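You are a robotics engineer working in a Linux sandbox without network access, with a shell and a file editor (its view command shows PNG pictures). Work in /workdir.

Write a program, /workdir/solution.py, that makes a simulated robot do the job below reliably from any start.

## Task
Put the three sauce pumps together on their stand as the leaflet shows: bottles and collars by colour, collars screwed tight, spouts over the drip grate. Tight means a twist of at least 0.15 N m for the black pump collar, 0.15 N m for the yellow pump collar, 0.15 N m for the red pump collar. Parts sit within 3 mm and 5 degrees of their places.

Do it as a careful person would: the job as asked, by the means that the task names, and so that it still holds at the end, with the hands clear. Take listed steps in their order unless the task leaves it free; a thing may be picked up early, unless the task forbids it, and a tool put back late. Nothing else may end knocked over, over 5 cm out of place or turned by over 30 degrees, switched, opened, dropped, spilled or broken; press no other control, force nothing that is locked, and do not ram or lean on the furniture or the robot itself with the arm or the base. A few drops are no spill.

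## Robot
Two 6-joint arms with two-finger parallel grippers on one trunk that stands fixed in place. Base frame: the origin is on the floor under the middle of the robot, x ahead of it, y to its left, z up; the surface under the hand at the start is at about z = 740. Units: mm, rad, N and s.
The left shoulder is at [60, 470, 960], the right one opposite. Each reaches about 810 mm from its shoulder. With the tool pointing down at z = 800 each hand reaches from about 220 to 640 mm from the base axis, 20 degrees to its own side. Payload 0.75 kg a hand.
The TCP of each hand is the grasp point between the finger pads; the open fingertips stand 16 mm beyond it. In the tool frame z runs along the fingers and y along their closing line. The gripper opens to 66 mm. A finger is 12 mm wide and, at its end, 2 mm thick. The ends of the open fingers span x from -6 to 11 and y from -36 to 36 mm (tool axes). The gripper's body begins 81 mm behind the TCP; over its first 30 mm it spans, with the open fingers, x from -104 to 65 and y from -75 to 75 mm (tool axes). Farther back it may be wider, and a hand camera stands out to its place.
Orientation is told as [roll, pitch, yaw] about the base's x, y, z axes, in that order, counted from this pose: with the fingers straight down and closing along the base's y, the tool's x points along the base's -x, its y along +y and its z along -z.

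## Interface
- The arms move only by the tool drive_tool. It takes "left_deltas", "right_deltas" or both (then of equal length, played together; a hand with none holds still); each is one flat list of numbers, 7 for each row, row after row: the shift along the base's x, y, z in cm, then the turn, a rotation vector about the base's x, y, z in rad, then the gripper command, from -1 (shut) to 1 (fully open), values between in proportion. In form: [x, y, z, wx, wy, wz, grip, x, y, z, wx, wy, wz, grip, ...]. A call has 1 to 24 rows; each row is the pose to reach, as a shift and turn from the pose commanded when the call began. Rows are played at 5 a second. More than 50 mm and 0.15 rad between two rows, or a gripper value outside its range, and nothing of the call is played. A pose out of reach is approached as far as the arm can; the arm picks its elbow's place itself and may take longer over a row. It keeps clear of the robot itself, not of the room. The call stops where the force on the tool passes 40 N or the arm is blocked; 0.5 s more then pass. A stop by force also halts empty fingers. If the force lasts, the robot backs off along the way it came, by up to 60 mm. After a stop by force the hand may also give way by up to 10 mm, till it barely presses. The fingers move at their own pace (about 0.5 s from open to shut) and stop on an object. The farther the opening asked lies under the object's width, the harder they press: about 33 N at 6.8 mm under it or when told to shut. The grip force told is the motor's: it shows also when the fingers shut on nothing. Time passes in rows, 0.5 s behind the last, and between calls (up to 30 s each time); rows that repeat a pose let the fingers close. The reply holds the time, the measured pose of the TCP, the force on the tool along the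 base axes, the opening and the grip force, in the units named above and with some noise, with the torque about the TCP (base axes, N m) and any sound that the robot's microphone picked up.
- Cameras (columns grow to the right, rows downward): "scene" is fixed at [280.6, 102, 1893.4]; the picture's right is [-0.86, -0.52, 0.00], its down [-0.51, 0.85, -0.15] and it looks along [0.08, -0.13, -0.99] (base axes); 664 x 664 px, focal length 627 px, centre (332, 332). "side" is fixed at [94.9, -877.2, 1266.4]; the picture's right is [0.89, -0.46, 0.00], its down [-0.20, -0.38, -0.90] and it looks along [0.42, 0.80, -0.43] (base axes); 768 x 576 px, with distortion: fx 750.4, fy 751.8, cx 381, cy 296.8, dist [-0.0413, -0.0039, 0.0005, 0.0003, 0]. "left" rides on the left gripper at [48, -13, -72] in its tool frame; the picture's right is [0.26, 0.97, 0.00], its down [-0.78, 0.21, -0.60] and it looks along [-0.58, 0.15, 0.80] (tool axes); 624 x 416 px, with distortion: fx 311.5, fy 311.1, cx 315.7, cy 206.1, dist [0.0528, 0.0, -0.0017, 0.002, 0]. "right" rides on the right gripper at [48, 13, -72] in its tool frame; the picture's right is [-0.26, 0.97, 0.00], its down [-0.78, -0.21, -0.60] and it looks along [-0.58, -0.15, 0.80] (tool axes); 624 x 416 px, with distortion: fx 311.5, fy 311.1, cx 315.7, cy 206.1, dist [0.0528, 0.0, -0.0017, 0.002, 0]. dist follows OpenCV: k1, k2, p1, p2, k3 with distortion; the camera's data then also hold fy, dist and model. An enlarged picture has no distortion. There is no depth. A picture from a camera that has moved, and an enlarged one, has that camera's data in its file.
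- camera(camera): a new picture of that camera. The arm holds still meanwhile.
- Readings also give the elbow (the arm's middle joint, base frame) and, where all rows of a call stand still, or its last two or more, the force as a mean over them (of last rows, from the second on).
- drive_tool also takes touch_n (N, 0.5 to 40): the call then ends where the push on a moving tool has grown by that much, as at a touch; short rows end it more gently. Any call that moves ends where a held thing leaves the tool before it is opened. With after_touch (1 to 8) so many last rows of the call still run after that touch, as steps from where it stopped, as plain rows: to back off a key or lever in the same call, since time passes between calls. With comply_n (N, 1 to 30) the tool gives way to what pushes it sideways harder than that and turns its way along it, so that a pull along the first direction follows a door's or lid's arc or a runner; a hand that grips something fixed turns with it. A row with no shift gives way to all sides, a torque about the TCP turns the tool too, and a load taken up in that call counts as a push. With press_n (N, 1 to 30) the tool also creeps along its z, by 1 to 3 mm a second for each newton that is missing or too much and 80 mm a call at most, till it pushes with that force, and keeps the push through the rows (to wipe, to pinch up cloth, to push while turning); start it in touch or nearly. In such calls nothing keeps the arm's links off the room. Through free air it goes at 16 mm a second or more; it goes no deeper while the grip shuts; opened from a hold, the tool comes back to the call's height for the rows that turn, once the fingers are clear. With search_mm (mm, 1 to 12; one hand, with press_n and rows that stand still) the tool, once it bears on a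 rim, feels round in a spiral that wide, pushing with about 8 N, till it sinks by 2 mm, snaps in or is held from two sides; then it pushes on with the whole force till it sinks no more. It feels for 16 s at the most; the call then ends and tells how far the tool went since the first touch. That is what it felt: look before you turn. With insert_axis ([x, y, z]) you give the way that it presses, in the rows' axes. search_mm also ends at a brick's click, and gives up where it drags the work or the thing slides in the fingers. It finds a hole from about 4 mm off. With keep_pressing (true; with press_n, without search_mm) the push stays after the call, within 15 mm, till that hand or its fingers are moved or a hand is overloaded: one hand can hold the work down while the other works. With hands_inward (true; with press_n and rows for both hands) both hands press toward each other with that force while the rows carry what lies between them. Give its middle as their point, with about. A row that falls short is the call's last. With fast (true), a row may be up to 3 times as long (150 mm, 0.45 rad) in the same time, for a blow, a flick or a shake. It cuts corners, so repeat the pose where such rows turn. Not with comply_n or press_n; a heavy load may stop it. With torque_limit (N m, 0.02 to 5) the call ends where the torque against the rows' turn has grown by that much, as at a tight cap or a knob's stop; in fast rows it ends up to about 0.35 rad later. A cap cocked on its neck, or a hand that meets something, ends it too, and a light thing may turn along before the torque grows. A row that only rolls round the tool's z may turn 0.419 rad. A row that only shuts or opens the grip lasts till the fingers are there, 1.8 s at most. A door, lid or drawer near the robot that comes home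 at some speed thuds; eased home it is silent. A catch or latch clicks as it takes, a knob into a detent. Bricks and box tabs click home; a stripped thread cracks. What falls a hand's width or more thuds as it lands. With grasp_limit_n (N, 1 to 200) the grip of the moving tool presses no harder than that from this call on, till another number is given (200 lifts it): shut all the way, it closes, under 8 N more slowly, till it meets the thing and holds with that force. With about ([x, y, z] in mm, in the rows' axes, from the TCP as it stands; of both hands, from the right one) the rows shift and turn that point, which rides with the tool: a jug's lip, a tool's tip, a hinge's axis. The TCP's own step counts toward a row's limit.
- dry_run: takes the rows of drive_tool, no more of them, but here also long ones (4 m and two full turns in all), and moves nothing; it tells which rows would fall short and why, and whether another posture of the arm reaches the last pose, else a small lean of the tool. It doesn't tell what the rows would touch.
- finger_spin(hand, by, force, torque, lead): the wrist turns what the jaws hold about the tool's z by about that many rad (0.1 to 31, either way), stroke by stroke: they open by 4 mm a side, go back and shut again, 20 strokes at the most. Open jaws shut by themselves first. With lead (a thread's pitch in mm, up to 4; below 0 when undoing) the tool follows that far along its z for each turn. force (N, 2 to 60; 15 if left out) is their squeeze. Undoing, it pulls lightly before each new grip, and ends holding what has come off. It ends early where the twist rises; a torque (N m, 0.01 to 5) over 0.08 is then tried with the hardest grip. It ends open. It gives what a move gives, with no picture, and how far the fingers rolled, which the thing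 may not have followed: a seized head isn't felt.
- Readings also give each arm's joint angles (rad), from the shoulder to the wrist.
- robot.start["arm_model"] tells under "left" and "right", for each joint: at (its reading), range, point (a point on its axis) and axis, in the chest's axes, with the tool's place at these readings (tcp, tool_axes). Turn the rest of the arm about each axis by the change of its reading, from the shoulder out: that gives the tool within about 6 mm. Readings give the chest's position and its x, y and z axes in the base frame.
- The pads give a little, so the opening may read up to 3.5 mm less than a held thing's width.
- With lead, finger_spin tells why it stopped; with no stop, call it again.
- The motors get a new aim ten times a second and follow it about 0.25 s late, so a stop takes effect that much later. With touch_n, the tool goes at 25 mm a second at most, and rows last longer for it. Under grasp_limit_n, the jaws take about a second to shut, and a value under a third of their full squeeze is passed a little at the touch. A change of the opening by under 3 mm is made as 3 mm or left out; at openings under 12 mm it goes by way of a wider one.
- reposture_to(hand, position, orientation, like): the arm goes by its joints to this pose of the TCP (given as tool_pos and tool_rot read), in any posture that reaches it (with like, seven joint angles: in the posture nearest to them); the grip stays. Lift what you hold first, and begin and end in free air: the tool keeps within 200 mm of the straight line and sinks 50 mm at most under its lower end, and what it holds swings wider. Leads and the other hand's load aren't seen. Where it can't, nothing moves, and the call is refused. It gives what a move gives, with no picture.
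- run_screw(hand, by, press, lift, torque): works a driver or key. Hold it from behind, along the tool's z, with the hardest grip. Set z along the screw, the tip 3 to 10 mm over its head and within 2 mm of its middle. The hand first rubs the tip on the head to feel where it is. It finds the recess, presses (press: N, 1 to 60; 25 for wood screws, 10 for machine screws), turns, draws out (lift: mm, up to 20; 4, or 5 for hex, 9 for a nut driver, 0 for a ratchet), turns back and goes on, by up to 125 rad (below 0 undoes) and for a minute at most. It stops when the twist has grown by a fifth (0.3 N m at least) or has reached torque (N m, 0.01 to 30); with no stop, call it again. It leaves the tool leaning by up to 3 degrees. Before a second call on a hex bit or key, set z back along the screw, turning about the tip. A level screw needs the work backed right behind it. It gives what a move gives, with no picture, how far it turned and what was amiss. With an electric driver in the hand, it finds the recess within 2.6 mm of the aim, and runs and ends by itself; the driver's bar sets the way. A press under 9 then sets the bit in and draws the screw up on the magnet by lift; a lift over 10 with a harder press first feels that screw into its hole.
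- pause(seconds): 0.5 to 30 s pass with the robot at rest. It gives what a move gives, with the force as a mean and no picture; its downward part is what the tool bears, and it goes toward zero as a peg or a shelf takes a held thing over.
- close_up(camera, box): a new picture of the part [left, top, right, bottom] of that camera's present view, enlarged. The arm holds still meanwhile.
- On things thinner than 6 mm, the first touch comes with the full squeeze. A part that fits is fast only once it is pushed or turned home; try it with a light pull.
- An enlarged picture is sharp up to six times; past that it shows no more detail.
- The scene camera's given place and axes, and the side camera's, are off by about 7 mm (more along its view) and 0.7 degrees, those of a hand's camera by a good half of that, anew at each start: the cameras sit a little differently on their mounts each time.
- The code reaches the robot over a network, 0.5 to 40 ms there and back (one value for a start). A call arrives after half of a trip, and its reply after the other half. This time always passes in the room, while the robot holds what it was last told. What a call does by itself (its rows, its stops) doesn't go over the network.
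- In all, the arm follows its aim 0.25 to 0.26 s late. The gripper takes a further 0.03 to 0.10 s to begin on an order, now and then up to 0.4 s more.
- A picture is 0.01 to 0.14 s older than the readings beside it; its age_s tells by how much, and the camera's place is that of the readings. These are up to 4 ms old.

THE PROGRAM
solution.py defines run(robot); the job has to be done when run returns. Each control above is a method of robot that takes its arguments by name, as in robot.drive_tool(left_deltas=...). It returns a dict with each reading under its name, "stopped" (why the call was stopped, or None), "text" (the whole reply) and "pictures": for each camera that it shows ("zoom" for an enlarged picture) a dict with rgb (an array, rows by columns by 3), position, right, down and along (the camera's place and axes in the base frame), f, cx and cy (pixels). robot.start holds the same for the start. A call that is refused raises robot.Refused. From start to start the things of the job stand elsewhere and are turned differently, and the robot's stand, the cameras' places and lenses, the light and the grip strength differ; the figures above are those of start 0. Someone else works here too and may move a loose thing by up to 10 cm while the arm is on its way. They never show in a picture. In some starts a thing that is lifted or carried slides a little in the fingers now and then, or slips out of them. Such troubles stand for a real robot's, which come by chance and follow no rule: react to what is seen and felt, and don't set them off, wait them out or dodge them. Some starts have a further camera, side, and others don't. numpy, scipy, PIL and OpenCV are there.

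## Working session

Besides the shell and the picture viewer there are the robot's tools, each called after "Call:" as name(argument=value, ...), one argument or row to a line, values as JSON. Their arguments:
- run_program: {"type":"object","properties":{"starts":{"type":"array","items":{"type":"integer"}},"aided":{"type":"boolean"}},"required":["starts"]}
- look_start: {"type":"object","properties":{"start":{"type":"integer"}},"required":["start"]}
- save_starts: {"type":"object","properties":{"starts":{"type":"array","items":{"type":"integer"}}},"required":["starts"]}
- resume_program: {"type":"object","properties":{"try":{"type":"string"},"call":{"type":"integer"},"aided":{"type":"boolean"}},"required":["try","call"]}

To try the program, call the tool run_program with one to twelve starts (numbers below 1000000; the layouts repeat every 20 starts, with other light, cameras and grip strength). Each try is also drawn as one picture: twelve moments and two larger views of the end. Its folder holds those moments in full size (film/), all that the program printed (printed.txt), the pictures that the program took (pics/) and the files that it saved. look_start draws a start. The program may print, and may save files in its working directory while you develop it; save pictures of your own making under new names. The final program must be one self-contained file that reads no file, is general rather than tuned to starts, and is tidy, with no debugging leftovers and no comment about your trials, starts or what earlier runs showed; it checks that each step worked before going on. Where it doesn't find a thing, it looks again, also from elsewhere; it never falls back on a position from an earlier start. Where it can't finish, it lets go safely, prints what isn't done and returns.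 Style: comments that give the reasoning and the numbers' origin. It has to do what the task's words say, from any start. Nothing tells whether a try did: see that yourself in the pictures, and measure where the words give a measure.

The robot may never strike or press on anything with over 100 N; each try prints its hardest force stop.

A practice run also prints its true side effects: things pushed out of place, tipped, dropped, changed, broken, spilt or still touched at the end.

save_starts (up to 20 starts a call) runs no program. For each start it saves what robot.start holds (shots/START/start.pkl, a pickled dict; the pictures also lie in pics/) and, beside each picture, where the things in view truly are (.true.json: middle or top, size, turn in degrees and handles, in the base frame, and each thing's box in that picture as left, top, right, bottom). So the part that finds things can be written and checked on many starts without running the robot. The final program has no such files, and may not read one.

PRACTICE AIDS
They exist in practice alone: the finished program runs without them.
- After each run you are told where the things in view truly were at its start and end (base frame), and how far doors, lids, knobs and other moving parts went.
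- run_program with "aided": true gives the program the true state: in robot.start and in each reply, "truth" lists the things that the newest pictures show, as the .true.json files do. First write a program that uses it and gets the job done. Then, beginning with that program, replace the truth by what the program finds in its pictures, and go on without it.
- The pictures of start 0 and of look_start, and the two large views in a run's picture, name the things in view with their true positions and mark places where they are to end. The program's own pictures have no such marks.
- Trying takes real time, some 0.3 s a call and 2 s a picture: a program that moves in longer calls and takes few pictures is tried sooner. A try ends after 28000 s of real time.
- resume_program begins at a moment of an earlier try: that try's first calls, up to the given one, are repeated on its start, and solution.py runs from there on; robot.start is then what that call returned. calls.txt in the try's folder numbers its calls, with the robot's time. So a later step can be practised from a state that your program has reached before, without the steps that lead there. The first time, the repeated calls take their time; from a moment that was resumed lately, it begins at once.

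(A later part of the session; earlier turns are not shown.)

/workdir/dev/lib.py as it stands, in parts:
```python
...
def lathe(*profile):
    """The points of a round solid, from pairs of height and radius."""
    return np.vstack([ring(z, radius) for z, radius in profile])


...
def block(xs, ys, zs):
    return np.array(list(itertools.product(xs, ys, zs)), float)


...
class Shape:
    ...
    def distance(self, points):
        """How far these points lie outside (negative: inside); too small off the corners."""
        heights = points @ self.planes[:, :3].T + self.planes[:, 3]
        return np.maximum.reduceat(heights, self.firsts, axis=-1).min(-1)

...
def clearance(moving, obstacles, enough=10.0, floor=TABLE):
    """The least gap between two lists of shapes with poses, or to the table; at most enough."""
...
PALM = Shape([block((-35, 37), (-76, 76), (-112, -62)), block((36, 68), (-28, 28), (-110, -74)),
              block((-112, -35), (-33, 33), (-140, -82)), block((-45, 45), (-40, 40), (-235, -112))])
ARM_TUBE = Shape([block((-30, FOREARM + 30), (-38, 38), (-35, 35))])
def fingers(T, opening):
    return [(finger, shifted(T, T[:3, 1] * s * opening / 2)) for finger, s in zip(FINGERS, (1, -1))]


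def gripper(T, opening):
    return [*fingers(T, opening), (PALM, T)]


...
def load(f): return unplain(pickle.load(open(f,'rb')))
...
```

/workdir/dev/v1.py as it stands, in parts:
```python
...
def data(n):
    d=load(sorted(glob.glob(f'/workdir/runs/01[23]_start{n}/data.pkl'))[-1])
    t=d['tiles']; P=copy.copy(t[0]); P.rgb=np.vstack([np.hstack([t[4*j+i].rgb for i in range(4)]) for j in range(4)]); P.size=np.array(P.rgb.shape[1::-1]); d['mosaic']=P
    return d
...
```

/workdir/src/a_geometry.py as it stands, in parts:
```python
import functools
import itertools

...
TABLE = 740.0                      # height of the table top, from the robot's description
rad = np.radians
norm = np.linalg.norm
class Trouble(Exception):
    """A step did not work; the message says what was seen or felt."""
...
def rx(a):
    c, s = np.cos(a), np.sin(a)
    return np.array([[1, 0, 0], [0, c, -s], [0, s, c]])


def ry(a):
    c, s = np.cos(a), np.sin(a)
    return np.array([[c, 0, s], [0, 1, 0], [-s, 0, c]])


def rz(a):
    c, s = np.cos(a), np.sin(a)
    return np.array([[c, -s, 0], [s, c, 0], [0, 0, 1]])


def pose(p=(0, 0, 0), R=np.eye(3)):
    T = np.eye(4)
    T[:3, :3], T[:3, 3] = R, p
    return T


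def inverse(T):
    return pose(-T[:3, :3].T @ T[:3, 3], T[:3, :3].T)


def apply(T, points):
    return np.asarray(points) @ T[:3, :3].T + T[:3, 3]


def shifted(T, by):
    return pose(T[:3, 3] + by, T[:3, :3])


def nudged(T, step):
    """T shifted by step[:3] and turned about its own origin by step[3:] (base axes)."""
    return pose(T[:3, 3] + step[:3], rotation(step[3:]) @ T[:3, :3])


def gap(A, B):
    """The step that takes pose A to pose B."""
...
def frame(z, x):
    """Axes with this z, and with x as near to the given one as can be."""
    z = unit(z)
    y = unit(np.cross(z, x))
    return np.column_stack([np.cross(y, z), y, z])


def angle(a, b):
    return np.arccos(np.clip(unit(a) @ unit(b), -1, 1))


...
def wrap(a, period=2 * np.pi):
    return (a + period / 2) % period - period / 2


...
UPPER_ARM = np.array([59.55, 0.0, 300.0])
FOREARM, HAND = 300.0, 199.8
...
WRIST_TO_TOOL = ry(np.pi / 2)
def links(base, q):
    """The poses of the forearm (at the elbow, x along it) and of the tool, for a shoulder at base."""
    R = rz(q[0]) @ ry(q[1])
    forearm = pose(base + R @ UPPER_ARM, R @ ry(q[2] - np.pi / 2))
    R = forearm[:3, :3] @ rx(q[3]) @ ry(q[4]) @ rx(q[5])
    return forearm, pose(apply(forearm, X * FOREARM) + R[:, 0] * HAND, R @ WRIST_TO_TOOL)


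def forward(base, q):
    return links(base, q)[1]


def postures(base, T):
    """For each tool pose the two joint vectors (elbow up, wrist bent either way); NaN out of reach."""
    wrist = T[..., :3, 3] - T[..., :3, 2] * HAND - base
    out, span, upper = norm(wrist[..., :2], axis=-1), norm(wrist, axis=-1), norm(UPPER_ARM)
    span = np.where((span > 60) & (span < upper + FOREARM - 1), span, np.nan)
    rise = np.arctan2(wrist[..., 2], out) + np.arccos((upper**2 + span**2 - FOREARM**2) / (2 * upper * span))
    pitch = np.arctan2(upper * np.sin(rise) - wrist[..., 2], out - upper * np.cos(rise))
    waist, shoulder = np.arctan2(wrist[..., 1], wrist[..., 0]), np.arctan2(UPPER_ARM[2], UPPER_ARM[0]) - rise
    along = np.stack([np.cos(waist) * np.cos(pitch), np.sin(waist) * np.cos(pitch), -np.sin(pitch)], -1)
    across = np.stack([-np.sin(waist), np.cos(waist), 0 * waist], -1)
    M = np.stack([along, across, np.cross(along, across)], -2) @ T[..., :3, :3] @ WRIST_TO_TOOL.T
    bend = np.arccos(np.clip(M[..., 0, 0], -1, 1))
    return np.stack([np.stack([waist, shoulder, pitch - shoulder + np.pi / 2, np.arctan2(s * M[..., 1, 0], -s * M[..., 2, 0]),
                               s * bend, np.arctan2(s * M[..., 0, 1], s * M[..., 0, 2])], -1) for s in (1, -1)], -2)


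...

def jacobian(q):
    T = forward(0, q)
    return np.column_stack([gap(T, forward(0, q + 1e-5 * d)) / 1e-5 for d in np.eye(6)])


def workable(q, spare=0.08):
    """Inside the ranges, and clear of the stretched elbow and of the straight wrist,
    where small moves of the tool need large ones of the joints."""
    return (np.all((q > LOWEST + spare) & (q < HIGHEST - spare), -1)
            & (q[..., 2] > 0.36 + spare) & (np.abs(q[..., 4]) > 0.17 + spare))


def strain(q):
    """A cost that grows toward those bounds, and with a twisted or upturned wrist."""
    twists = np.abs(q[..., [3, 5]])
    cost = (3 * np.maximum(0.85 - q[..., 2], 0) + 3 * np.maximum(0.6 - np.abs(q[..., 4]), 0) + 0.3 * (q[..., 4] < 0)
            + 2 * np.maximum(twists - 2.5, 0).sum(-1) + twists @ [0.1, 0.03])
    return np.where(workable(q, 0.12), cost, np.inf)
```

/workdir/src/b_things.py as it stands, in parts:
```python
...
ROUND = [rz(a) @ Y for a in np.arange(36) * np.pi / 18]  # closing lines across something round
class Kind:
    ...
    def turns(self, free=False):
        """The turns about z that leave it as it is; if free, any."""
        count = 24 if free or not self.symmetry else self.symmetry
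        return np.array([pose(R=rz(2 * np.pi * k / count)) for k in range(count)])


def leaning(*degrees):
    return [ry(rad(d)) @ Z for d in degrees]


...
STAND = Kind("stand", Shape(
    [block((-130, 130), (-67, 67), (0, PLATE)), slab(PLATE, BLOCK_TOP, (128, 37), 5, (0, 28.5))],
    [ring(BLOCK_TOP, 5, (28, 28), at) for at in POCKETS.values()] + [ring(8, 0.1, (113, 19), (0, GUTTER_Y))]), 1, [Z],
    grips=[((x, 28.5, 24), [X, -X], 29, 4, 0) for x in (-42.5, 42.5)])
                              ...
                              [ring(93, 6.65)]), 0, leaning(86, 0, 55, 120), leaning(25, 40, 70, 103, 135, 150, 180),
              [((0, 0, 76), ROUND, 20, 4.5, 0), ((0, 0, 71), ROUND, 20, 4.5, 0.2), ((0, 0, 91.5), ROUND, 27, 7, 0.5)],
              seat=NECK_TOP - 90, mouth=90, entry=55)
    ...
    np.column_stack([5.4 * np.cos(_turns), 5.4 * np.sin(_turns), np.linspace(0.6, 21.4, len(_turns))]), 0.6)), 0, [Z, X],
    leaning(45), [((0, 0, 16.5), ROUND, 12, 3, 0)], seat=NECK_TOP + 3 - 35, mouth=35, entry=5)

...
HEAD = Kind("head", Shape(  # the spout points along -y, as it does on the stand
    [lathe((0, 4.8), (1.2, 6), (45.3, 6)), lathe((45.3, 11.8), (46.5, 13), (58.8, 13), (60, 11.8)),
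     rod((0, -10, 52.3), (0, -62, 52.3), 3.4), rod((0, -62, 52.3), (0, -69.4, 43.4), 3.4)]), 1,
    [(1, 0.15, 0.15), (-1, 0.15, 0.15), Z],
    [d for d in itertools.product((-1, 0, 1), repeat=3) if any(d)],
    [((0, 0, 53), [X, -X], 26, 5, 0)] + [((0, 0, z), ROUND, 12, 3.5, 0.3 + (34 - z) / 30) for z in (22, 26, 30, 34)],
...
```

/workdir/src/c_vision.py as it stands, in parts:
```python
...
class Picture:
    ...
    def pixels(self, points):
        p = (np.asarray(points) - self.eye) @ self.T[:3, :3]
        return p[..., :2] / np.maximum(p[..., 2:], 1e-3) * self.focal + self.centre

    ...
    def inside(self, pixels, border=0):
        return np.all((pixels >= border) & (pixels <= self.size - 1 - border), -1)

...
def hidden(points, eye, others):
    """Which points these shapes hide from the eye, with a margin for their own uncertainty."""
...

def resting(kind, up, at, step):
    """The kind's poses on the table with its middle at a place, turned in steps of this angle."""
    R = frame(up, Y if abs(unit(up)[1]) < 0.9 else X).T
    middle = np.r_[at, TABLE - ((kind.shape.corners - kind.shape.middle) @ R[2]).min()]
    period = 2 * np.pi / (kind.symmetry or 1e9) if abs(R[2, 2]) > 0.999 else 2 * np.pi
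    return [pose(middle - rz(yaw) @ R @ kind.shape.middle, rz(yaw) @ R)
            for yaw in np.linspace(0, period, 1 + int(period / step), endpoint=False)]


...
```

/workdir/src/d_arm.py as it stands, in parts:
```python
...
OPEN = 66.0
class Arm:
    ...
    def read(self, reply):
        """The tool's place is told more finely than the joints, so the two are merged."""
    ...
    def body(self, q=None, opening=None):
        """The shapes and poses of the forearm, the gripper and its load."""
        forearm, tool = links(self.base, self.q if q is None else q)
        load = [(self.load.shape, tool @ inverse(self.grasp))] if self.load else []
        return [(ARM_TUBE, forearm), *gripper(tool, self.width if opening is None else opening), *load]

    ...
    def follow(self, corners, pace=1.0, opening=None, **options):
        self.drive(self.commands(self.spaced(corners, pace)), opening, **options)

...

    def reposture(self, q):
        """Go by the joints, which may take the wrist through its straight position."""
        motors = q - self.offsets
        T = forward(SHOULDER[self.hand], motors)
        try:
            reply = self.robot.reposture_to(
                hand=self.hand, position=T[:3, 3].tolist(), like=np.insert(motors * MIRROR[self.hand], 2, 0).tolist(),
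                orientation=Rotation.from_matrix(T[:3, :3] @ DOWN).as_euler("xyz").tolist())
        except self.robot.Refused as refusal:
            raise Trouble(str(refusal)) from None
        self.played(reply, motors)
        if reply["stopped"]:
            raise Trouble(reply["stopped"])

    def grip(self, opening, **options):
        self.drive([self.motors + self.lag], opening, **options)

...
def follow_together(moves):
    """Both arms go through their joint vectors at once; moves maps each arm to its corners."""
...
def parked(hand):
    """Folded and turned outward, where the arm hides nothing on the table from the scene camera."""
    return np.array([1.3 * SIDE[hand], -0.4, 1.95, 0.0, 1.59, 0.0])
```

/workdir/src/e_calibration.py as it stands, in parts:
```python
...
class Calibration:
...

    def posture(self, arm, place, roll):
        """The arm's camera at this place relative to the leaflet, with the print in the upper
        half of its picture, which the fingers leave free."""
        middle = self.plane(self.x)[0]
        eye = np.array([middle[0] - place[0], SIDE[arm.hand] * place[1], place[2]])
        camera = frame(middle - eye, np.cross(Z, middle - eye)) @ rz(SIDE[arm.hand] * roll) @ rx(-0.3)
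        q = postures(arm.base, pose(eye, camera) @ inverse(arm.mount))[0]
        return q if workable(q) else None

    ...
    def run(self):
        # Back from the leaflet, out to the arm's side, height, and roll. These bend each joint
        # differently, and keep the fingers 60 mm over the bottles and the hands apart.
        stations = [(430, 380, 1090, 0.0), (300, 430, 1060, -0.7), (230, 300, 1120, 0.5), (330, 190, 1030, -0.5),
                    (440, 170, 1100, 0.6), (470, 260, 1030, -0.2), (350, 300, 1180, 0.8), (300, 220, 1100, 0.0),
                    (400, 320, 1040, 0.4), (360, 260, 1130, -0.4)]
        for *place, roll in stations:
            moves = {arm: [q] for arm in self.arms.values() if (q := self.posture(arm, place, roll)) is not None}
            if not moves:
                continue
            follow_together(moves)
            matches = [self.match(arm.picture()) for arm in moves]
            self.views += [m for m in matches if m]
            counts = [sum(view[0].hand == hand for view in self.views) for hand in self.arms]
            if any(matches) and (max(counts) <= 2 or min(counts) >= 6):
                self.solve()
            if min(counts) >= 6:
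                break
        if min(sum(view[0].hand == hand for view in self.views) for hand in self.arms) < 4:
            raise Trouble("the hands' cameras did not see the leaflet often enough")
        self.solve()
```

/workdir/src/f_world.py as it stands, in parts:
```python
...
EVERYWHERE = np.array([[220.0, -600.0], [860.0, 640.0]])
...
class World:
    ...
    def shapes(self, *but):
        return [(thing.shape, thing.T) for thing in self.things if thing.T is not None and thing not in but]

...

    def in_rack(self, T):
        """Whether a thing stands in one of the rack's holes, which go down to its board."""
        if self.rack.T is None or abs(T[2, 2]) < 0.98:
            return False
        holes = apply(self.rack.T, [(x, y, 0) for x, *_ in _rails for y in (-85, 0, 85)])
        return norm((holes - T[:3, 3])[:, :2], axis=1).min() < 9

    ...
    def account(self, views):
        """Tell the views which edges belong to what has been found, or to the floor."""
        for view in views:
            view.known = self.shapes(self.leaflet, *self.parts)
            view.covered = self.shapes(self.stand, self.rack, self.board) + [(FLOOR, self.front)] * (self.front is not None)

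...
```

View /workdir/pics/d3.png

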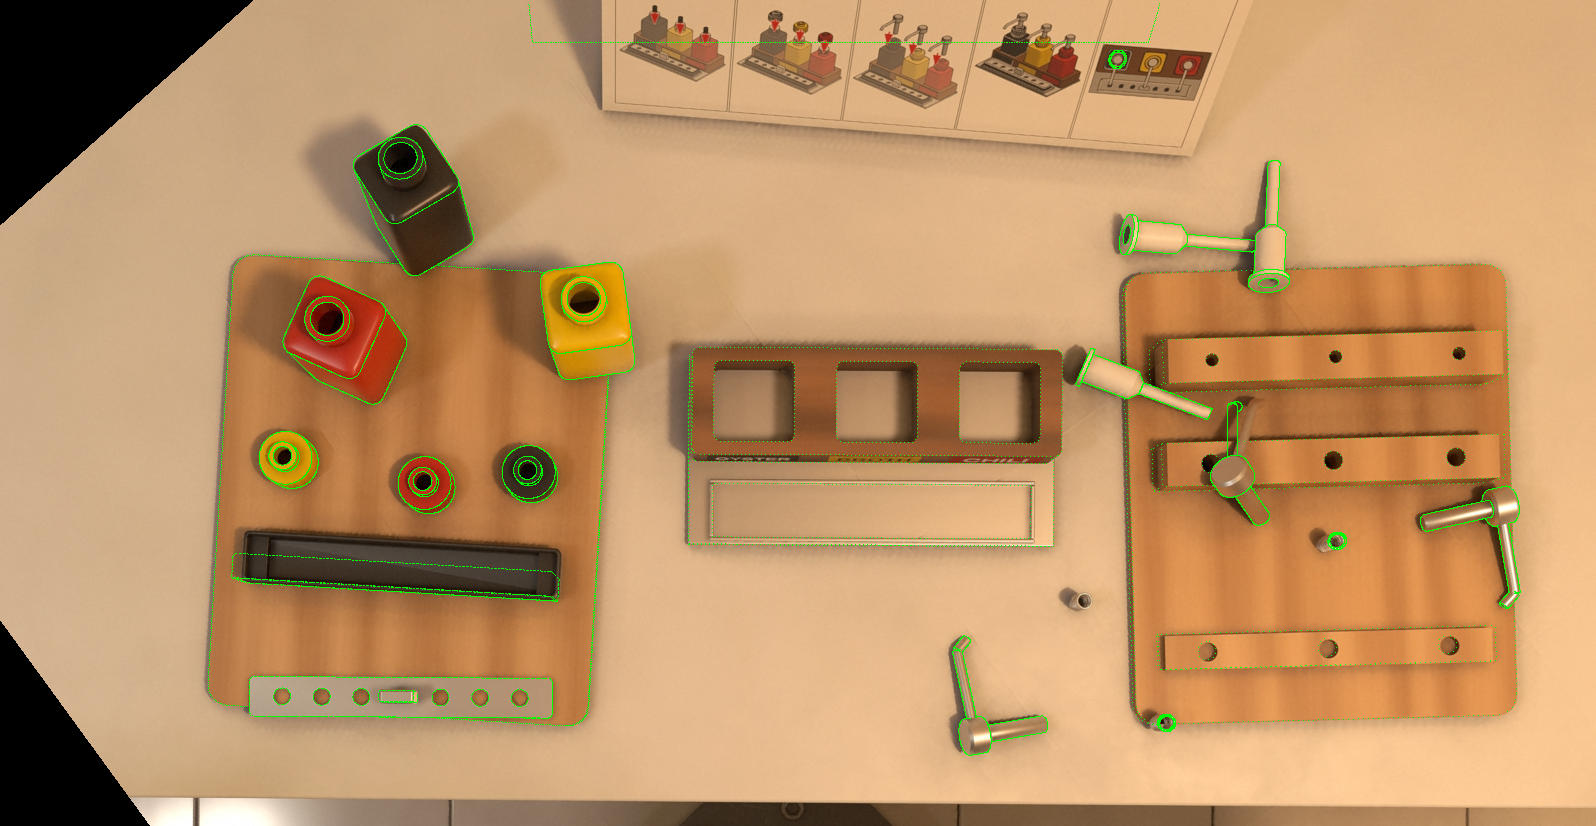

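View /workdir/pics/d5.png

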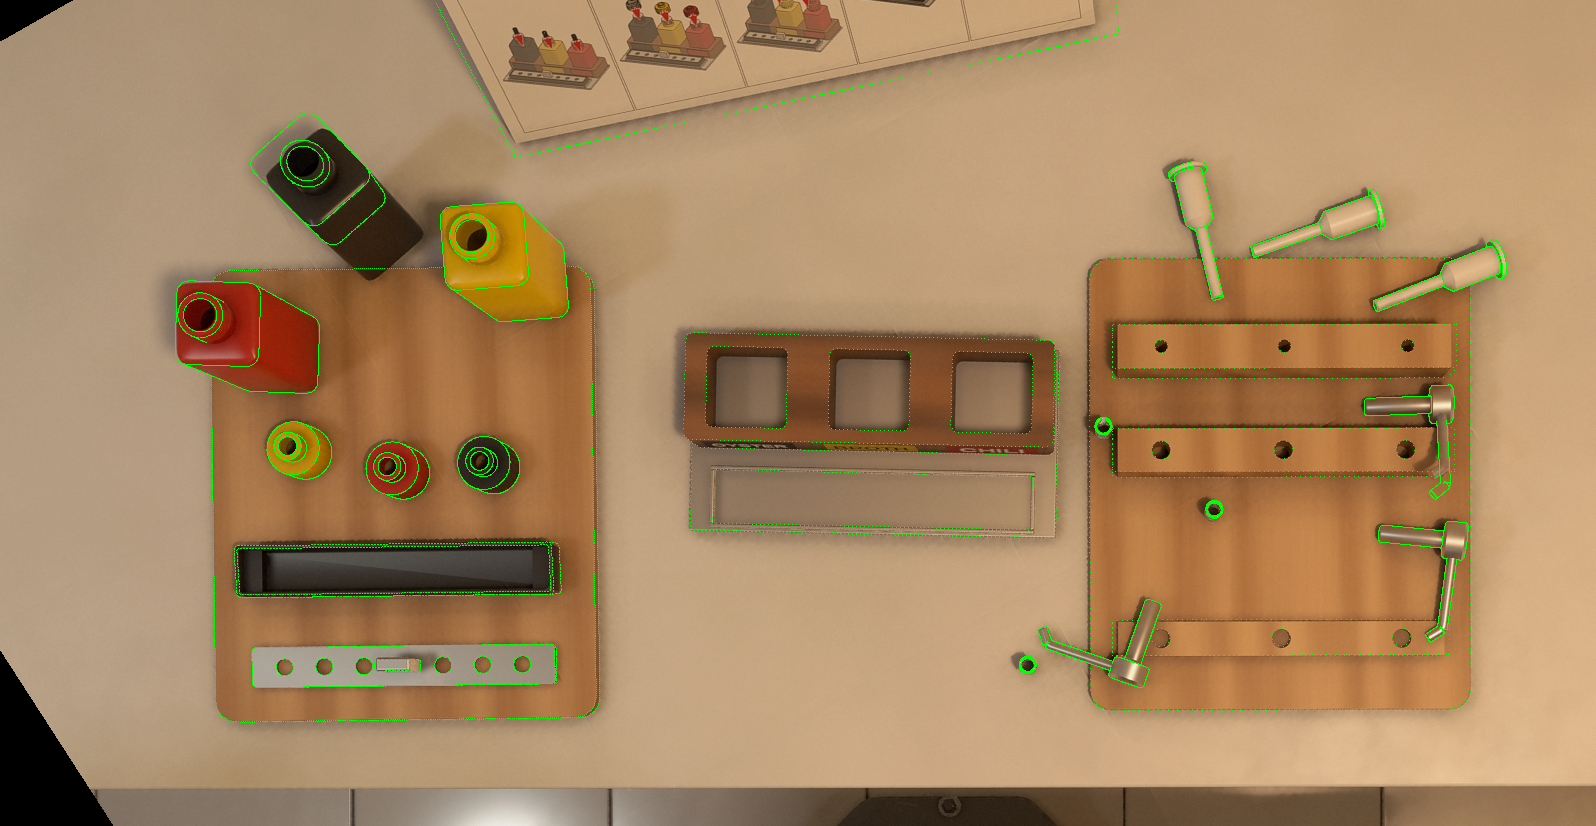

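```bash
cd /workdir; python3 - <<'EOF'
import re
p='src/a_geometry.py'; s=open(p).read()
a=s.index('def postures('); b=s.index('def jacobian(')
s=s[:a]+'''def posture(base, T):
    """The joint vectors, elbow up and wrist bent down, for tool poses; NaN out of reach."""
    wrist = T[..., :3, 3] - T[..., :3, 2] * HAND - base
    out, span, upper = norm(wrist[..., :2], axis=-1), norm(wrist, axis=-1), norm(UPPER_ARM)
    span = np.where((span > 60) & (span < upper + FOREARM - 1), span, np.nan)
    rise = np.arctan2(wrist[..., 2], out) + np.arccos((upper**2 + span**2 - FOREARM**2) / (2 * upper * span))
    pitch = np.arctan2(upper * np.sin(rise) - wrist[..., 2], out - upper * np.cos(rise))
    waist, shoulder = np.arctan2(wrist[..., 1], wrist[..., 0]), np.arctan2(UPPER_ARM[2], UPPER_ARM[0]) - rise
    along = np.stack([np.cos(waist) * np.cos(pitch), np.sin(waist) * np.cos(pitch), -np.sin(pitch)], -1)
    across = np.stack([-np.sin(waist), np.cos(waist), 0 * waist], -1)
    M = np.stack([along, across, np.cross(along, across)], -2) @ T[..., :3, :3] @ WRIST_TO_TOOL.T
    return np.stack([waist, shoulder, pitch - shoulder + np.pi / 2, np.arctan2(M[..., 1, 0], -M[..., 2, 0]),
                     np.arccos(np.clip(M[..., 0, 0], -1, 1)), np.arctan2(M[..., 0, 1], M[..., 0, 2])], -1)


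def posture_near(base, T, like):
    return like + wrap(posture(base, T) - like)


'''+s[b:]
s=s.replace("(np.abs(q[..., 4]) > 0.17 + spare))","(q[..., 4] > 0.17 + spare))")
s=s.replace("3 * np.maximum(0.6 - np.abs(q[..., 4]), 0) + 0.3 * (q[..., 4] < 0)","3 * np.maximum(0.6 - q[..., 4], 0)")
s=s.replace("and with a twisted or upturned wrist.","and with a twisted wrist.")
s=s.replace('''def shifted(T, by):
    return pose(T[:3, 3] + by, T[:3, :3])
''','''def shifted(T, by):
    T = T.copy()
    T[..., :3, 3] += by
    return T


def backed(T, distance):
    """A tool pose drawn back along the fingers."""
    return shifted(T, -distance * T[..., :3, 2])
''')
open(p,'w').write(s)

p='src/d_arm.py'; s=open(p).read()
a=s.index('    def reposture('); b=s.index('    def grip(')
s=s[:a]+s[b:]
open(p,'w').write(s)

p='src/e_calibration.py'; s=open(p).read()
s=s.replace("q = postures(arm.base, pose(eye, camera) @ inverse(arm.mount))[0]","q = posture(arm.base, pose(eye, camera) @ inverse(arm.mount))")
s=s.replace("def posture(self, arm, place, roll)","def station(self, arm, place, roll)").replace("self.posture(arm, place, roll)","self.station(arm, place, roll)")
open(p,'w').write(s)

p='src/b_things.py'; s=open(p).read()
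s=s.replace('''        return np.array([pose(R=rz(2 * np.pi * k / count)) for k in range(count)])
''','''        turns = np.array([pose(R=rz(2 * np.pi * k / count)) for k in range(count)])
        if self.shape.wire:  # a spring may also go in end for end
            return np.vstack([turns, turns @ pose(2 * self.shape.middle, rx(np.pi))])
        return turns
''')
s=s.replace('''[((0, 0, 76), ROUND, 20, 4.5, 0), ((0, 0, 71), ROUND, 20, 4.5, 0.2), ((0, 0, 91.5), ROUND, 27, 7, 0.5)]''',
'''[((0, 0, z), ROUND, 20, 4.5, (76 - z) / 30) for z in (66, 71, 76)] + [((0, 0, 91.5), ROUND, 27, 7, 0.5)]''')
s=s.replace('''leaning(45), [((0, 0, 16.5), ROUND, 12, 3, 0)], seat''','''leaning(45), [((0, 0, z), ROUND, 12, depth, cost) for z in (5.5, 16.5) for depth, cost in ((3.5, 0), (1, 0.4))],
    seat''')
open(p,'w').write(s)
EOF
cat > src/g_planning.py <<'EOF'


# ---------------------------------------------------------------------------
# Choosing grasps, viewpoints and ways that keep clear of everything
# ---------------------------------------------------------------------------

APPROACH = 45.0  # the straight way in to a grasp and out of it


@dataclasses.dataclass
class Plan:
    arm: Arm
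    thing: Thing
    grasp: np.ndarray   # the tool's pose in the thing's frame
    width: float
    opening: float      # on the way in
    target: np.ndarray  # the thing's pose at the end
    cost: float


def lowest(shape, T):
    return (T[..., 2, None, :3] * shape.corners).sum(-1).min(-1) + T[..., 2, 3]


def effort(arm, tools, *nearby):
    """What tool poses cost: strain, tilt, and a closing line that is not level. It is infinite
    where the hand would be on the table, or the arm could not go on to the nearby poses."""
    q = posture(arm.base, tools)
    cost = strain(q) + 0.5 * np.arccos(np.clip(-tools[..., 2, 2], -1, 1)) ** 2 + 3 * np.abs(tools[..., 2, 1])
    good = lowest(PALM, tools) > TABLE + 10
    for others in nearby:
        p = posture(arm.base, others)
        good &= workable(p) & (np.abs(p - q).max(-1) < 0.9)
    return np.where(good, cost, np.inf)


class Planner:
    def __init__(self, world, arms):
        self.world, self.arms = world, arms

    def other(self, arm):
        return next(a for a in self.arms.values() if a is not arm)

    def hand_fits(self, arm, tool, opening, obstacles, margin=1.0):
        """The fingers may come as near as margin; the rest of the arm, which nothing watches, 8 mm."""
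        forearm = links(arm.base, posture(arm.base, tool))[0]
        return (clearance(fingers(tool, opening), obstacles, margin) >= margin
                and clearance([(PALM, tool), (ARM_TUBE, forearm)], obstacles, 8) >= 8)

    def opening_for(self, arm, thing, T, tool, width):
        """The widest opening at which the hand gets in to this grasp; None if there is none, or
        if the closing fingers would meet something else first."""
        around, own = self.world.shapes(thing), [(thing.shape, T)]
        if thing.kind is STAND:  # its pockets are no part of its shape
            own = []
        if not self.hand_fits(arm, tool, width, around) or clearance(gripper(tool, width + 1), own, 0, 0) < 0:
            return None
        for spare in (10, 7, 4.5):
            opening = min(width + 2 * spare, OPEN)
            if all(self.hand_fits(arm, backed(tool, back), opening, around + own) for back in (0, 12, 28, APPROACH)):
                return opening
        return None

    def room_at(self, arm, thing, target, grasp, width):
        """Whether the hand can set the thing down there, open and draw back."""
        around, tool = self.world.shapes(thing), target @ grasp
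        return (self.hand_fits(arm, tool, min(width + 10, OPEN), around, 1.5)
                and clearance([(thing.shape, shifted(target, Z * APPROACH))], around, -2) >= -2 * (thing.kind is not HEAD)
                and all(self.hand_fits(arm, T, min(width + 10, OPEN), around)
                        for T in (backed(tool, 20), backed(tool, APPROACH), shifted(tool, Z * APPROACH))))

    def pick_costs(self, arm, kind, T):
        tools = T @ kind.grasps[0]
        return effort(arm, tools, backed(tools, APPROACH), shifted(tools, Z * APPROACH)) + kind.grasps[2]

    def place_costs(self, arm, grasps, targets, lift):
        tools = targets @ grasps[:, None]
        return effort(arm, tools, backed(tools, APPROACH), shifted(tools, Z * lift))

    def plan(self, thing, targets, lift=APPROACH, extra=0.0, start=None, arms=None):
        """The cheapest way to take a thing and bring it to one of these poses from lift above;
        extra is a cost for each of them. None if there is no way."""
        kind, start = thing.kind, thing.T if start is None else start
        grasps, widths, _ = kind.grasps
        options = []
        for arm in arms or self.arms.values():
            picks = self.pick_costs(arm, kind, start)
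            chosen = np.argsort(picks)[:min(np.isfinite(picks).sum(), 500)]
            costs = picks[chosen, None] + self.place_costs(arm, grasps[chosen], targets, lift) + extra
            options += [(costs[i, k], arm, chosen[i], k) for i in range(len(chosen))
                        for k in np.argsort(costs[i])[:8] if costs[i, k] < np.inf]
        openings, best, checks = {}, None, 0
        for cost, arm, g, k in sorted(options, key=lambda option: option[0]):
            if (best and cost > best.cost) or checks > 700:
                break
            if (arm, g) not in openings:
                openings[arm, g] = self.opening_for(arm, thing, start, start @ grasps[g], widths[g])
                checks += 1
            if (opening := openings[arm, g]) is None:
                continue
            cost += 0.12 * (min(widths[g] + 20, OPEN) - opening)
            if not best or cost < best.cost:
                checks += 1
                if self.room_at(arm, thing, targets[k], grasps[g], widths[g]):
                    best = Plan(arm, thing, grasps[g], widths[g], opening, targets[k], cost)
        return best

    def free_places(self, thing, keep_out=()):
        """Places on the bare table with room to set a thing down and take it up again, nearest first."""
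        room = Shape([lathe((0, thing.shape.radius + 25), (30, thing.shape.radius + 25))])
        obstacles = [*self.world.shapes(thing), *keep_out]
        places = [self.world.front @ pose([x + thing.shape.radius, y, 0]) for x in range(45, 420, 35) for y in range(-665, 700, 35)]
        places.sort(key=lambda T: norm(T[:3, 3] - thing.middle))
        return (T[:2, 3] for T in places if np.all((T[:2, 3] > EVERYWHERE[0] + 50) & (T[:2, 3] < EVERYWHERE[1] - 50))
                and self.world.in_sight(T[:3, 3]) and clearance([(room, T)], obstacles, 0, 0) >= 0)

    def plan_by_table(self, thing, targets, lift, keep_out=()):
        """A way to set a thing down on the table so that it can then be brought to one of the targets."""
        kind, onward = thing.kind, {}
        grasps = kind.grasps[0]
        for arm in self.arms.values():
            costs = self.place_costs(arm, grasps, targets, lift)
            for g in np.flatnonzero(np.isfinite(costs).any(1)):
                if clearance(gripper(grasps[g], kind.grasps[1][g] + 1), [(kind.shape, np.eye(4))], 0, -np.inf) < 0:
                    costs[g] = np.inf
            onward[arm] = costs.min(1)
        places = []
        for place in self.free_places(thing, keep_out):
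            if all(norm(place - taken) > 100 for taken in places):
                places.append(place)
        stops = np.array([shifted(T, Z * 2) for place in places[:10] for up in kind.rests
                          for T in resting(kind, up, place, rad(30), True)])
        if not len(stops):
            return None
        extra = np.array([min((self.pick_costs(arm, kind, T) + costs).min() for arm, costs in onward.items()) for T in stops])
        extra += norm(stops[:, :3, 3] - thing.middle, axis=1) / 1000
        for _ in range(6):
            plan = self.plan(thing, stops, extra=extra)
            if plan is None or self.plan(thing, targets, lift, start=shifted(plan.target, Z * -2)):
                return plan
            extra[np.abs(stops - plan.target).sum((1, 2)).argmin()] = np.inf
        return None

    def viewpoint(self, arm, point, distance, slant, across=None):
        """A posture from which the hand's camera sees a point from about this distance and angle
        from the vertical, and if it can, at right angles to the direction across."""
        obstacles, near = self.world.shapes(arm.load), self.other(arm).body() * (across is not None)
        options = list(itertools.product((1, 1.25, 1.6, 2.1), np.arange(0.1, 1.3, 0.16), np.arange(0, 6.2, 0.26), (-0.7, 0, 0.7)))
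        sights = np.array([rz(bearing) @ ry(-lean) @ -Z for _, lean, bearing, _ in options])
        # The point is put 0.3 rad above the picture's middle, clear of the fingers.
        tools = np.array([pose(point - sight * distance * far, frame(sight, np.cross(sight, Z)) @ rz(roll) @ rx(-0.3))
                          for sight, (far, _, _, roll) in zip(sights, options)]) @ inverse(arm.mount)
        q = posture(arm.base, tools)
        far, lean = np.transpose(options)[:2]
        costs = strain(q) + 1.5 * far + 1.5 * np.abs(lean - slant) + 0.25 * np.abs(q - arm.q).max(1)
        if across is not None:
            costs += 2.5 * (sights @ across) ** 2
        marks = point + block((-6, 6), (-6, 6), (2, 12))
        for k in np.argsort(np.nan_to_num(costs, nan=np.inf))[:600]:
            eye = (tools[k] @ arm.mount)[:3, 3]
            tall = [(shape, T) for shape, T in obstacles + near if shape.distance(apply(inverse(T), point)) > 15]
            if (costs[k] < np.inf and hidden(marks, eye, tall).mean() < 0.2
                    and clearance(arm.body(q[k]), obstacles, 25) >= 25 and clearance(arm.body(q[k]), near, 60) >= 60):
                return q[k], costs[k]
        return None, np.inf

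    def route(self, arm, q, obstacles):
        """Corners of a clear way to a posture: straight if it can be, else lifted by the shoulder."""
        ends = [arm.q, q]
        margins = [min(clearance(arm.body(end), obstacles, 20), 20) for end in ends]
        for level in (0, 800, 860, 920, 980, 1050):
            corners = [arm.q]
            for end in ends:
                low = min(lowest(shape, T) for shape, T in arm.body(end)[1:])
                corners.append(end - np.eye(6)[1] * min(max(level - low, 0) / norm(forward(0, end)[:2, 3]), 0.8))
            path = along([*corners, q])
            way = np.cumsum(norm(np.diff([forward(0, p)[:3, 3] for p in path], axis=0, prepend=[forward(0, arm.q)[:3, 3]]), axis=1))
            # Near its ends the way cannot be wider than they are.
            needed = np.minimum(20, np.minimum(margins[0] + 0.2 * way, margins[1] + 0.2 * (way[-1] - way)) - 1.5)
            if all(clearance(arm.body(p), obstacles, least) >= least for p, least in zip(path, needed)):
                return [*corners[1:], q]
        return None

    def travel(self, arm, q):
        """Go to a posture, after parking the other arm if it is in the way."""
        other = self.other(arm)
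        corners = self.route(arm, q, self.world.shapes(arm.load))
        if corners is None:
            raise Trouble(f"no clear way for the {arm.hand} arm")
        if any(clearance(arm.body(p), other.body(), 35, 0) < 35 for p in along([arm.q, *corners])):
            if other.load:
                corners = self.route(arm, q, self.world.shapes(arm.load, other.load) + other.body())
            else:
                self.park(other)
        if corners is None:
            raise Trouble(f"no way for the {arm.hand} arm past the other")
        arm.follow(corners)

    def park(self, *arms):
        """Where no way is clear by the model, the arm is lifted first."""
        moves = {}
        for arm in arms:
            if np.abs(arm.q - parked(arm.hand)).max() > 0.1:
                corners = self.route(arm, parked(arm.hand), self.world.shapes(arm.load) + self.other(arm).body())
                moves[arm] = corners or [arm.q - np.eye(6)[1] * 0.4, parked(arm.hand)]
        if moves:
            follow_together(moves)


def along(corners):
    """Joint vectors between these corners, so close that no part of the hand moves more than 25 mm."""
    reach = np.array([650, 650, 500, 220, 220, 120])
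    return [q for a, b in zip(corners, corners[1:]) for q in np.linspace(a, b, 2 + int(norm((b - a) * reach) / 25))[1:]]
EOF
python3 - <<'EOF'
p='/workdir/src/a_geometry.py'; s=open(p).read()
s=s.replace("import functools\n","import dataclasses\nimport functools\n"); open(p,'w').write(s)
p='/workdir/src/c_vision.py'; s=open(p).read()
s=s.replace('''def resting(kind, up, at, step):
    """The kind's poses on the table with its middle at a place, turned in steps of this angle."""''','''def resting(kind, up, at, step, all_round=False):
    """The kind's poses on the table with its middle at a place, turned in steps of this angle
    (all round, or until they look the same again)."""''')
s=s.replace("if abs(R[2, 2]) > 0.999 else","if abs(R[2, 2]) > 0.999 and not all_round else")
open(p,'w').write(s)
p='/workdir/src/f_world.py'; s=open(p).read()
s=s.replace('''    def in_rack(self, T):''','''    def in_sight(self, point):
        return self.scene.whole.inside(self.scene.whole.pixels(point), 45)

    def in_rack(self, T):''')
s=s.replace("view.covered = self.shapes(self.stand, self.rack, self.board) +","view.covered = self.shapes(self.stand, self.rack, self.board) +")
open(p,'w').write(s)
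EOF
grep -n "def shapes" -A3 src/f_world.py; python3 -c "
import pickle;d=pickle.load(open('/workdir/runs/012_start0/data.pkl','rb'));print(d['truth'][:3])"
```

```text
48:    def shapes(self, *but):
49-        return [(thing.shape, thing.T) for thing in self.things if thing.T is not None and thing not in but]
50-
51-    def fitted(self, kind, pump=None):
[{'name': 'sauce stand', 'centre': [502.0, 7.0, 757.0], 'size': [260.0, 134.0, 34.0], 'yaw': -91.0, 'tilt': 0, 'foot_top_z': [740.0, 774.0]}, {'name': 'black sauce bottle', 'centre': [572.0, 291.0, 799.0], 'size': [55.0, 55.0, 102.0], 'yaw': -92.0, 'tilt': 0, 'foot_top_z': [748.0, 850.0]}, {'name': 'pump barrel', 'centre': [642.0, -202.0, 754.0], 'size': [27.0, 27.0, 93.0], 'yaw': -56.0, 'tilt': 78, 'foot_top_z': [729.0, 778.0]}]
```

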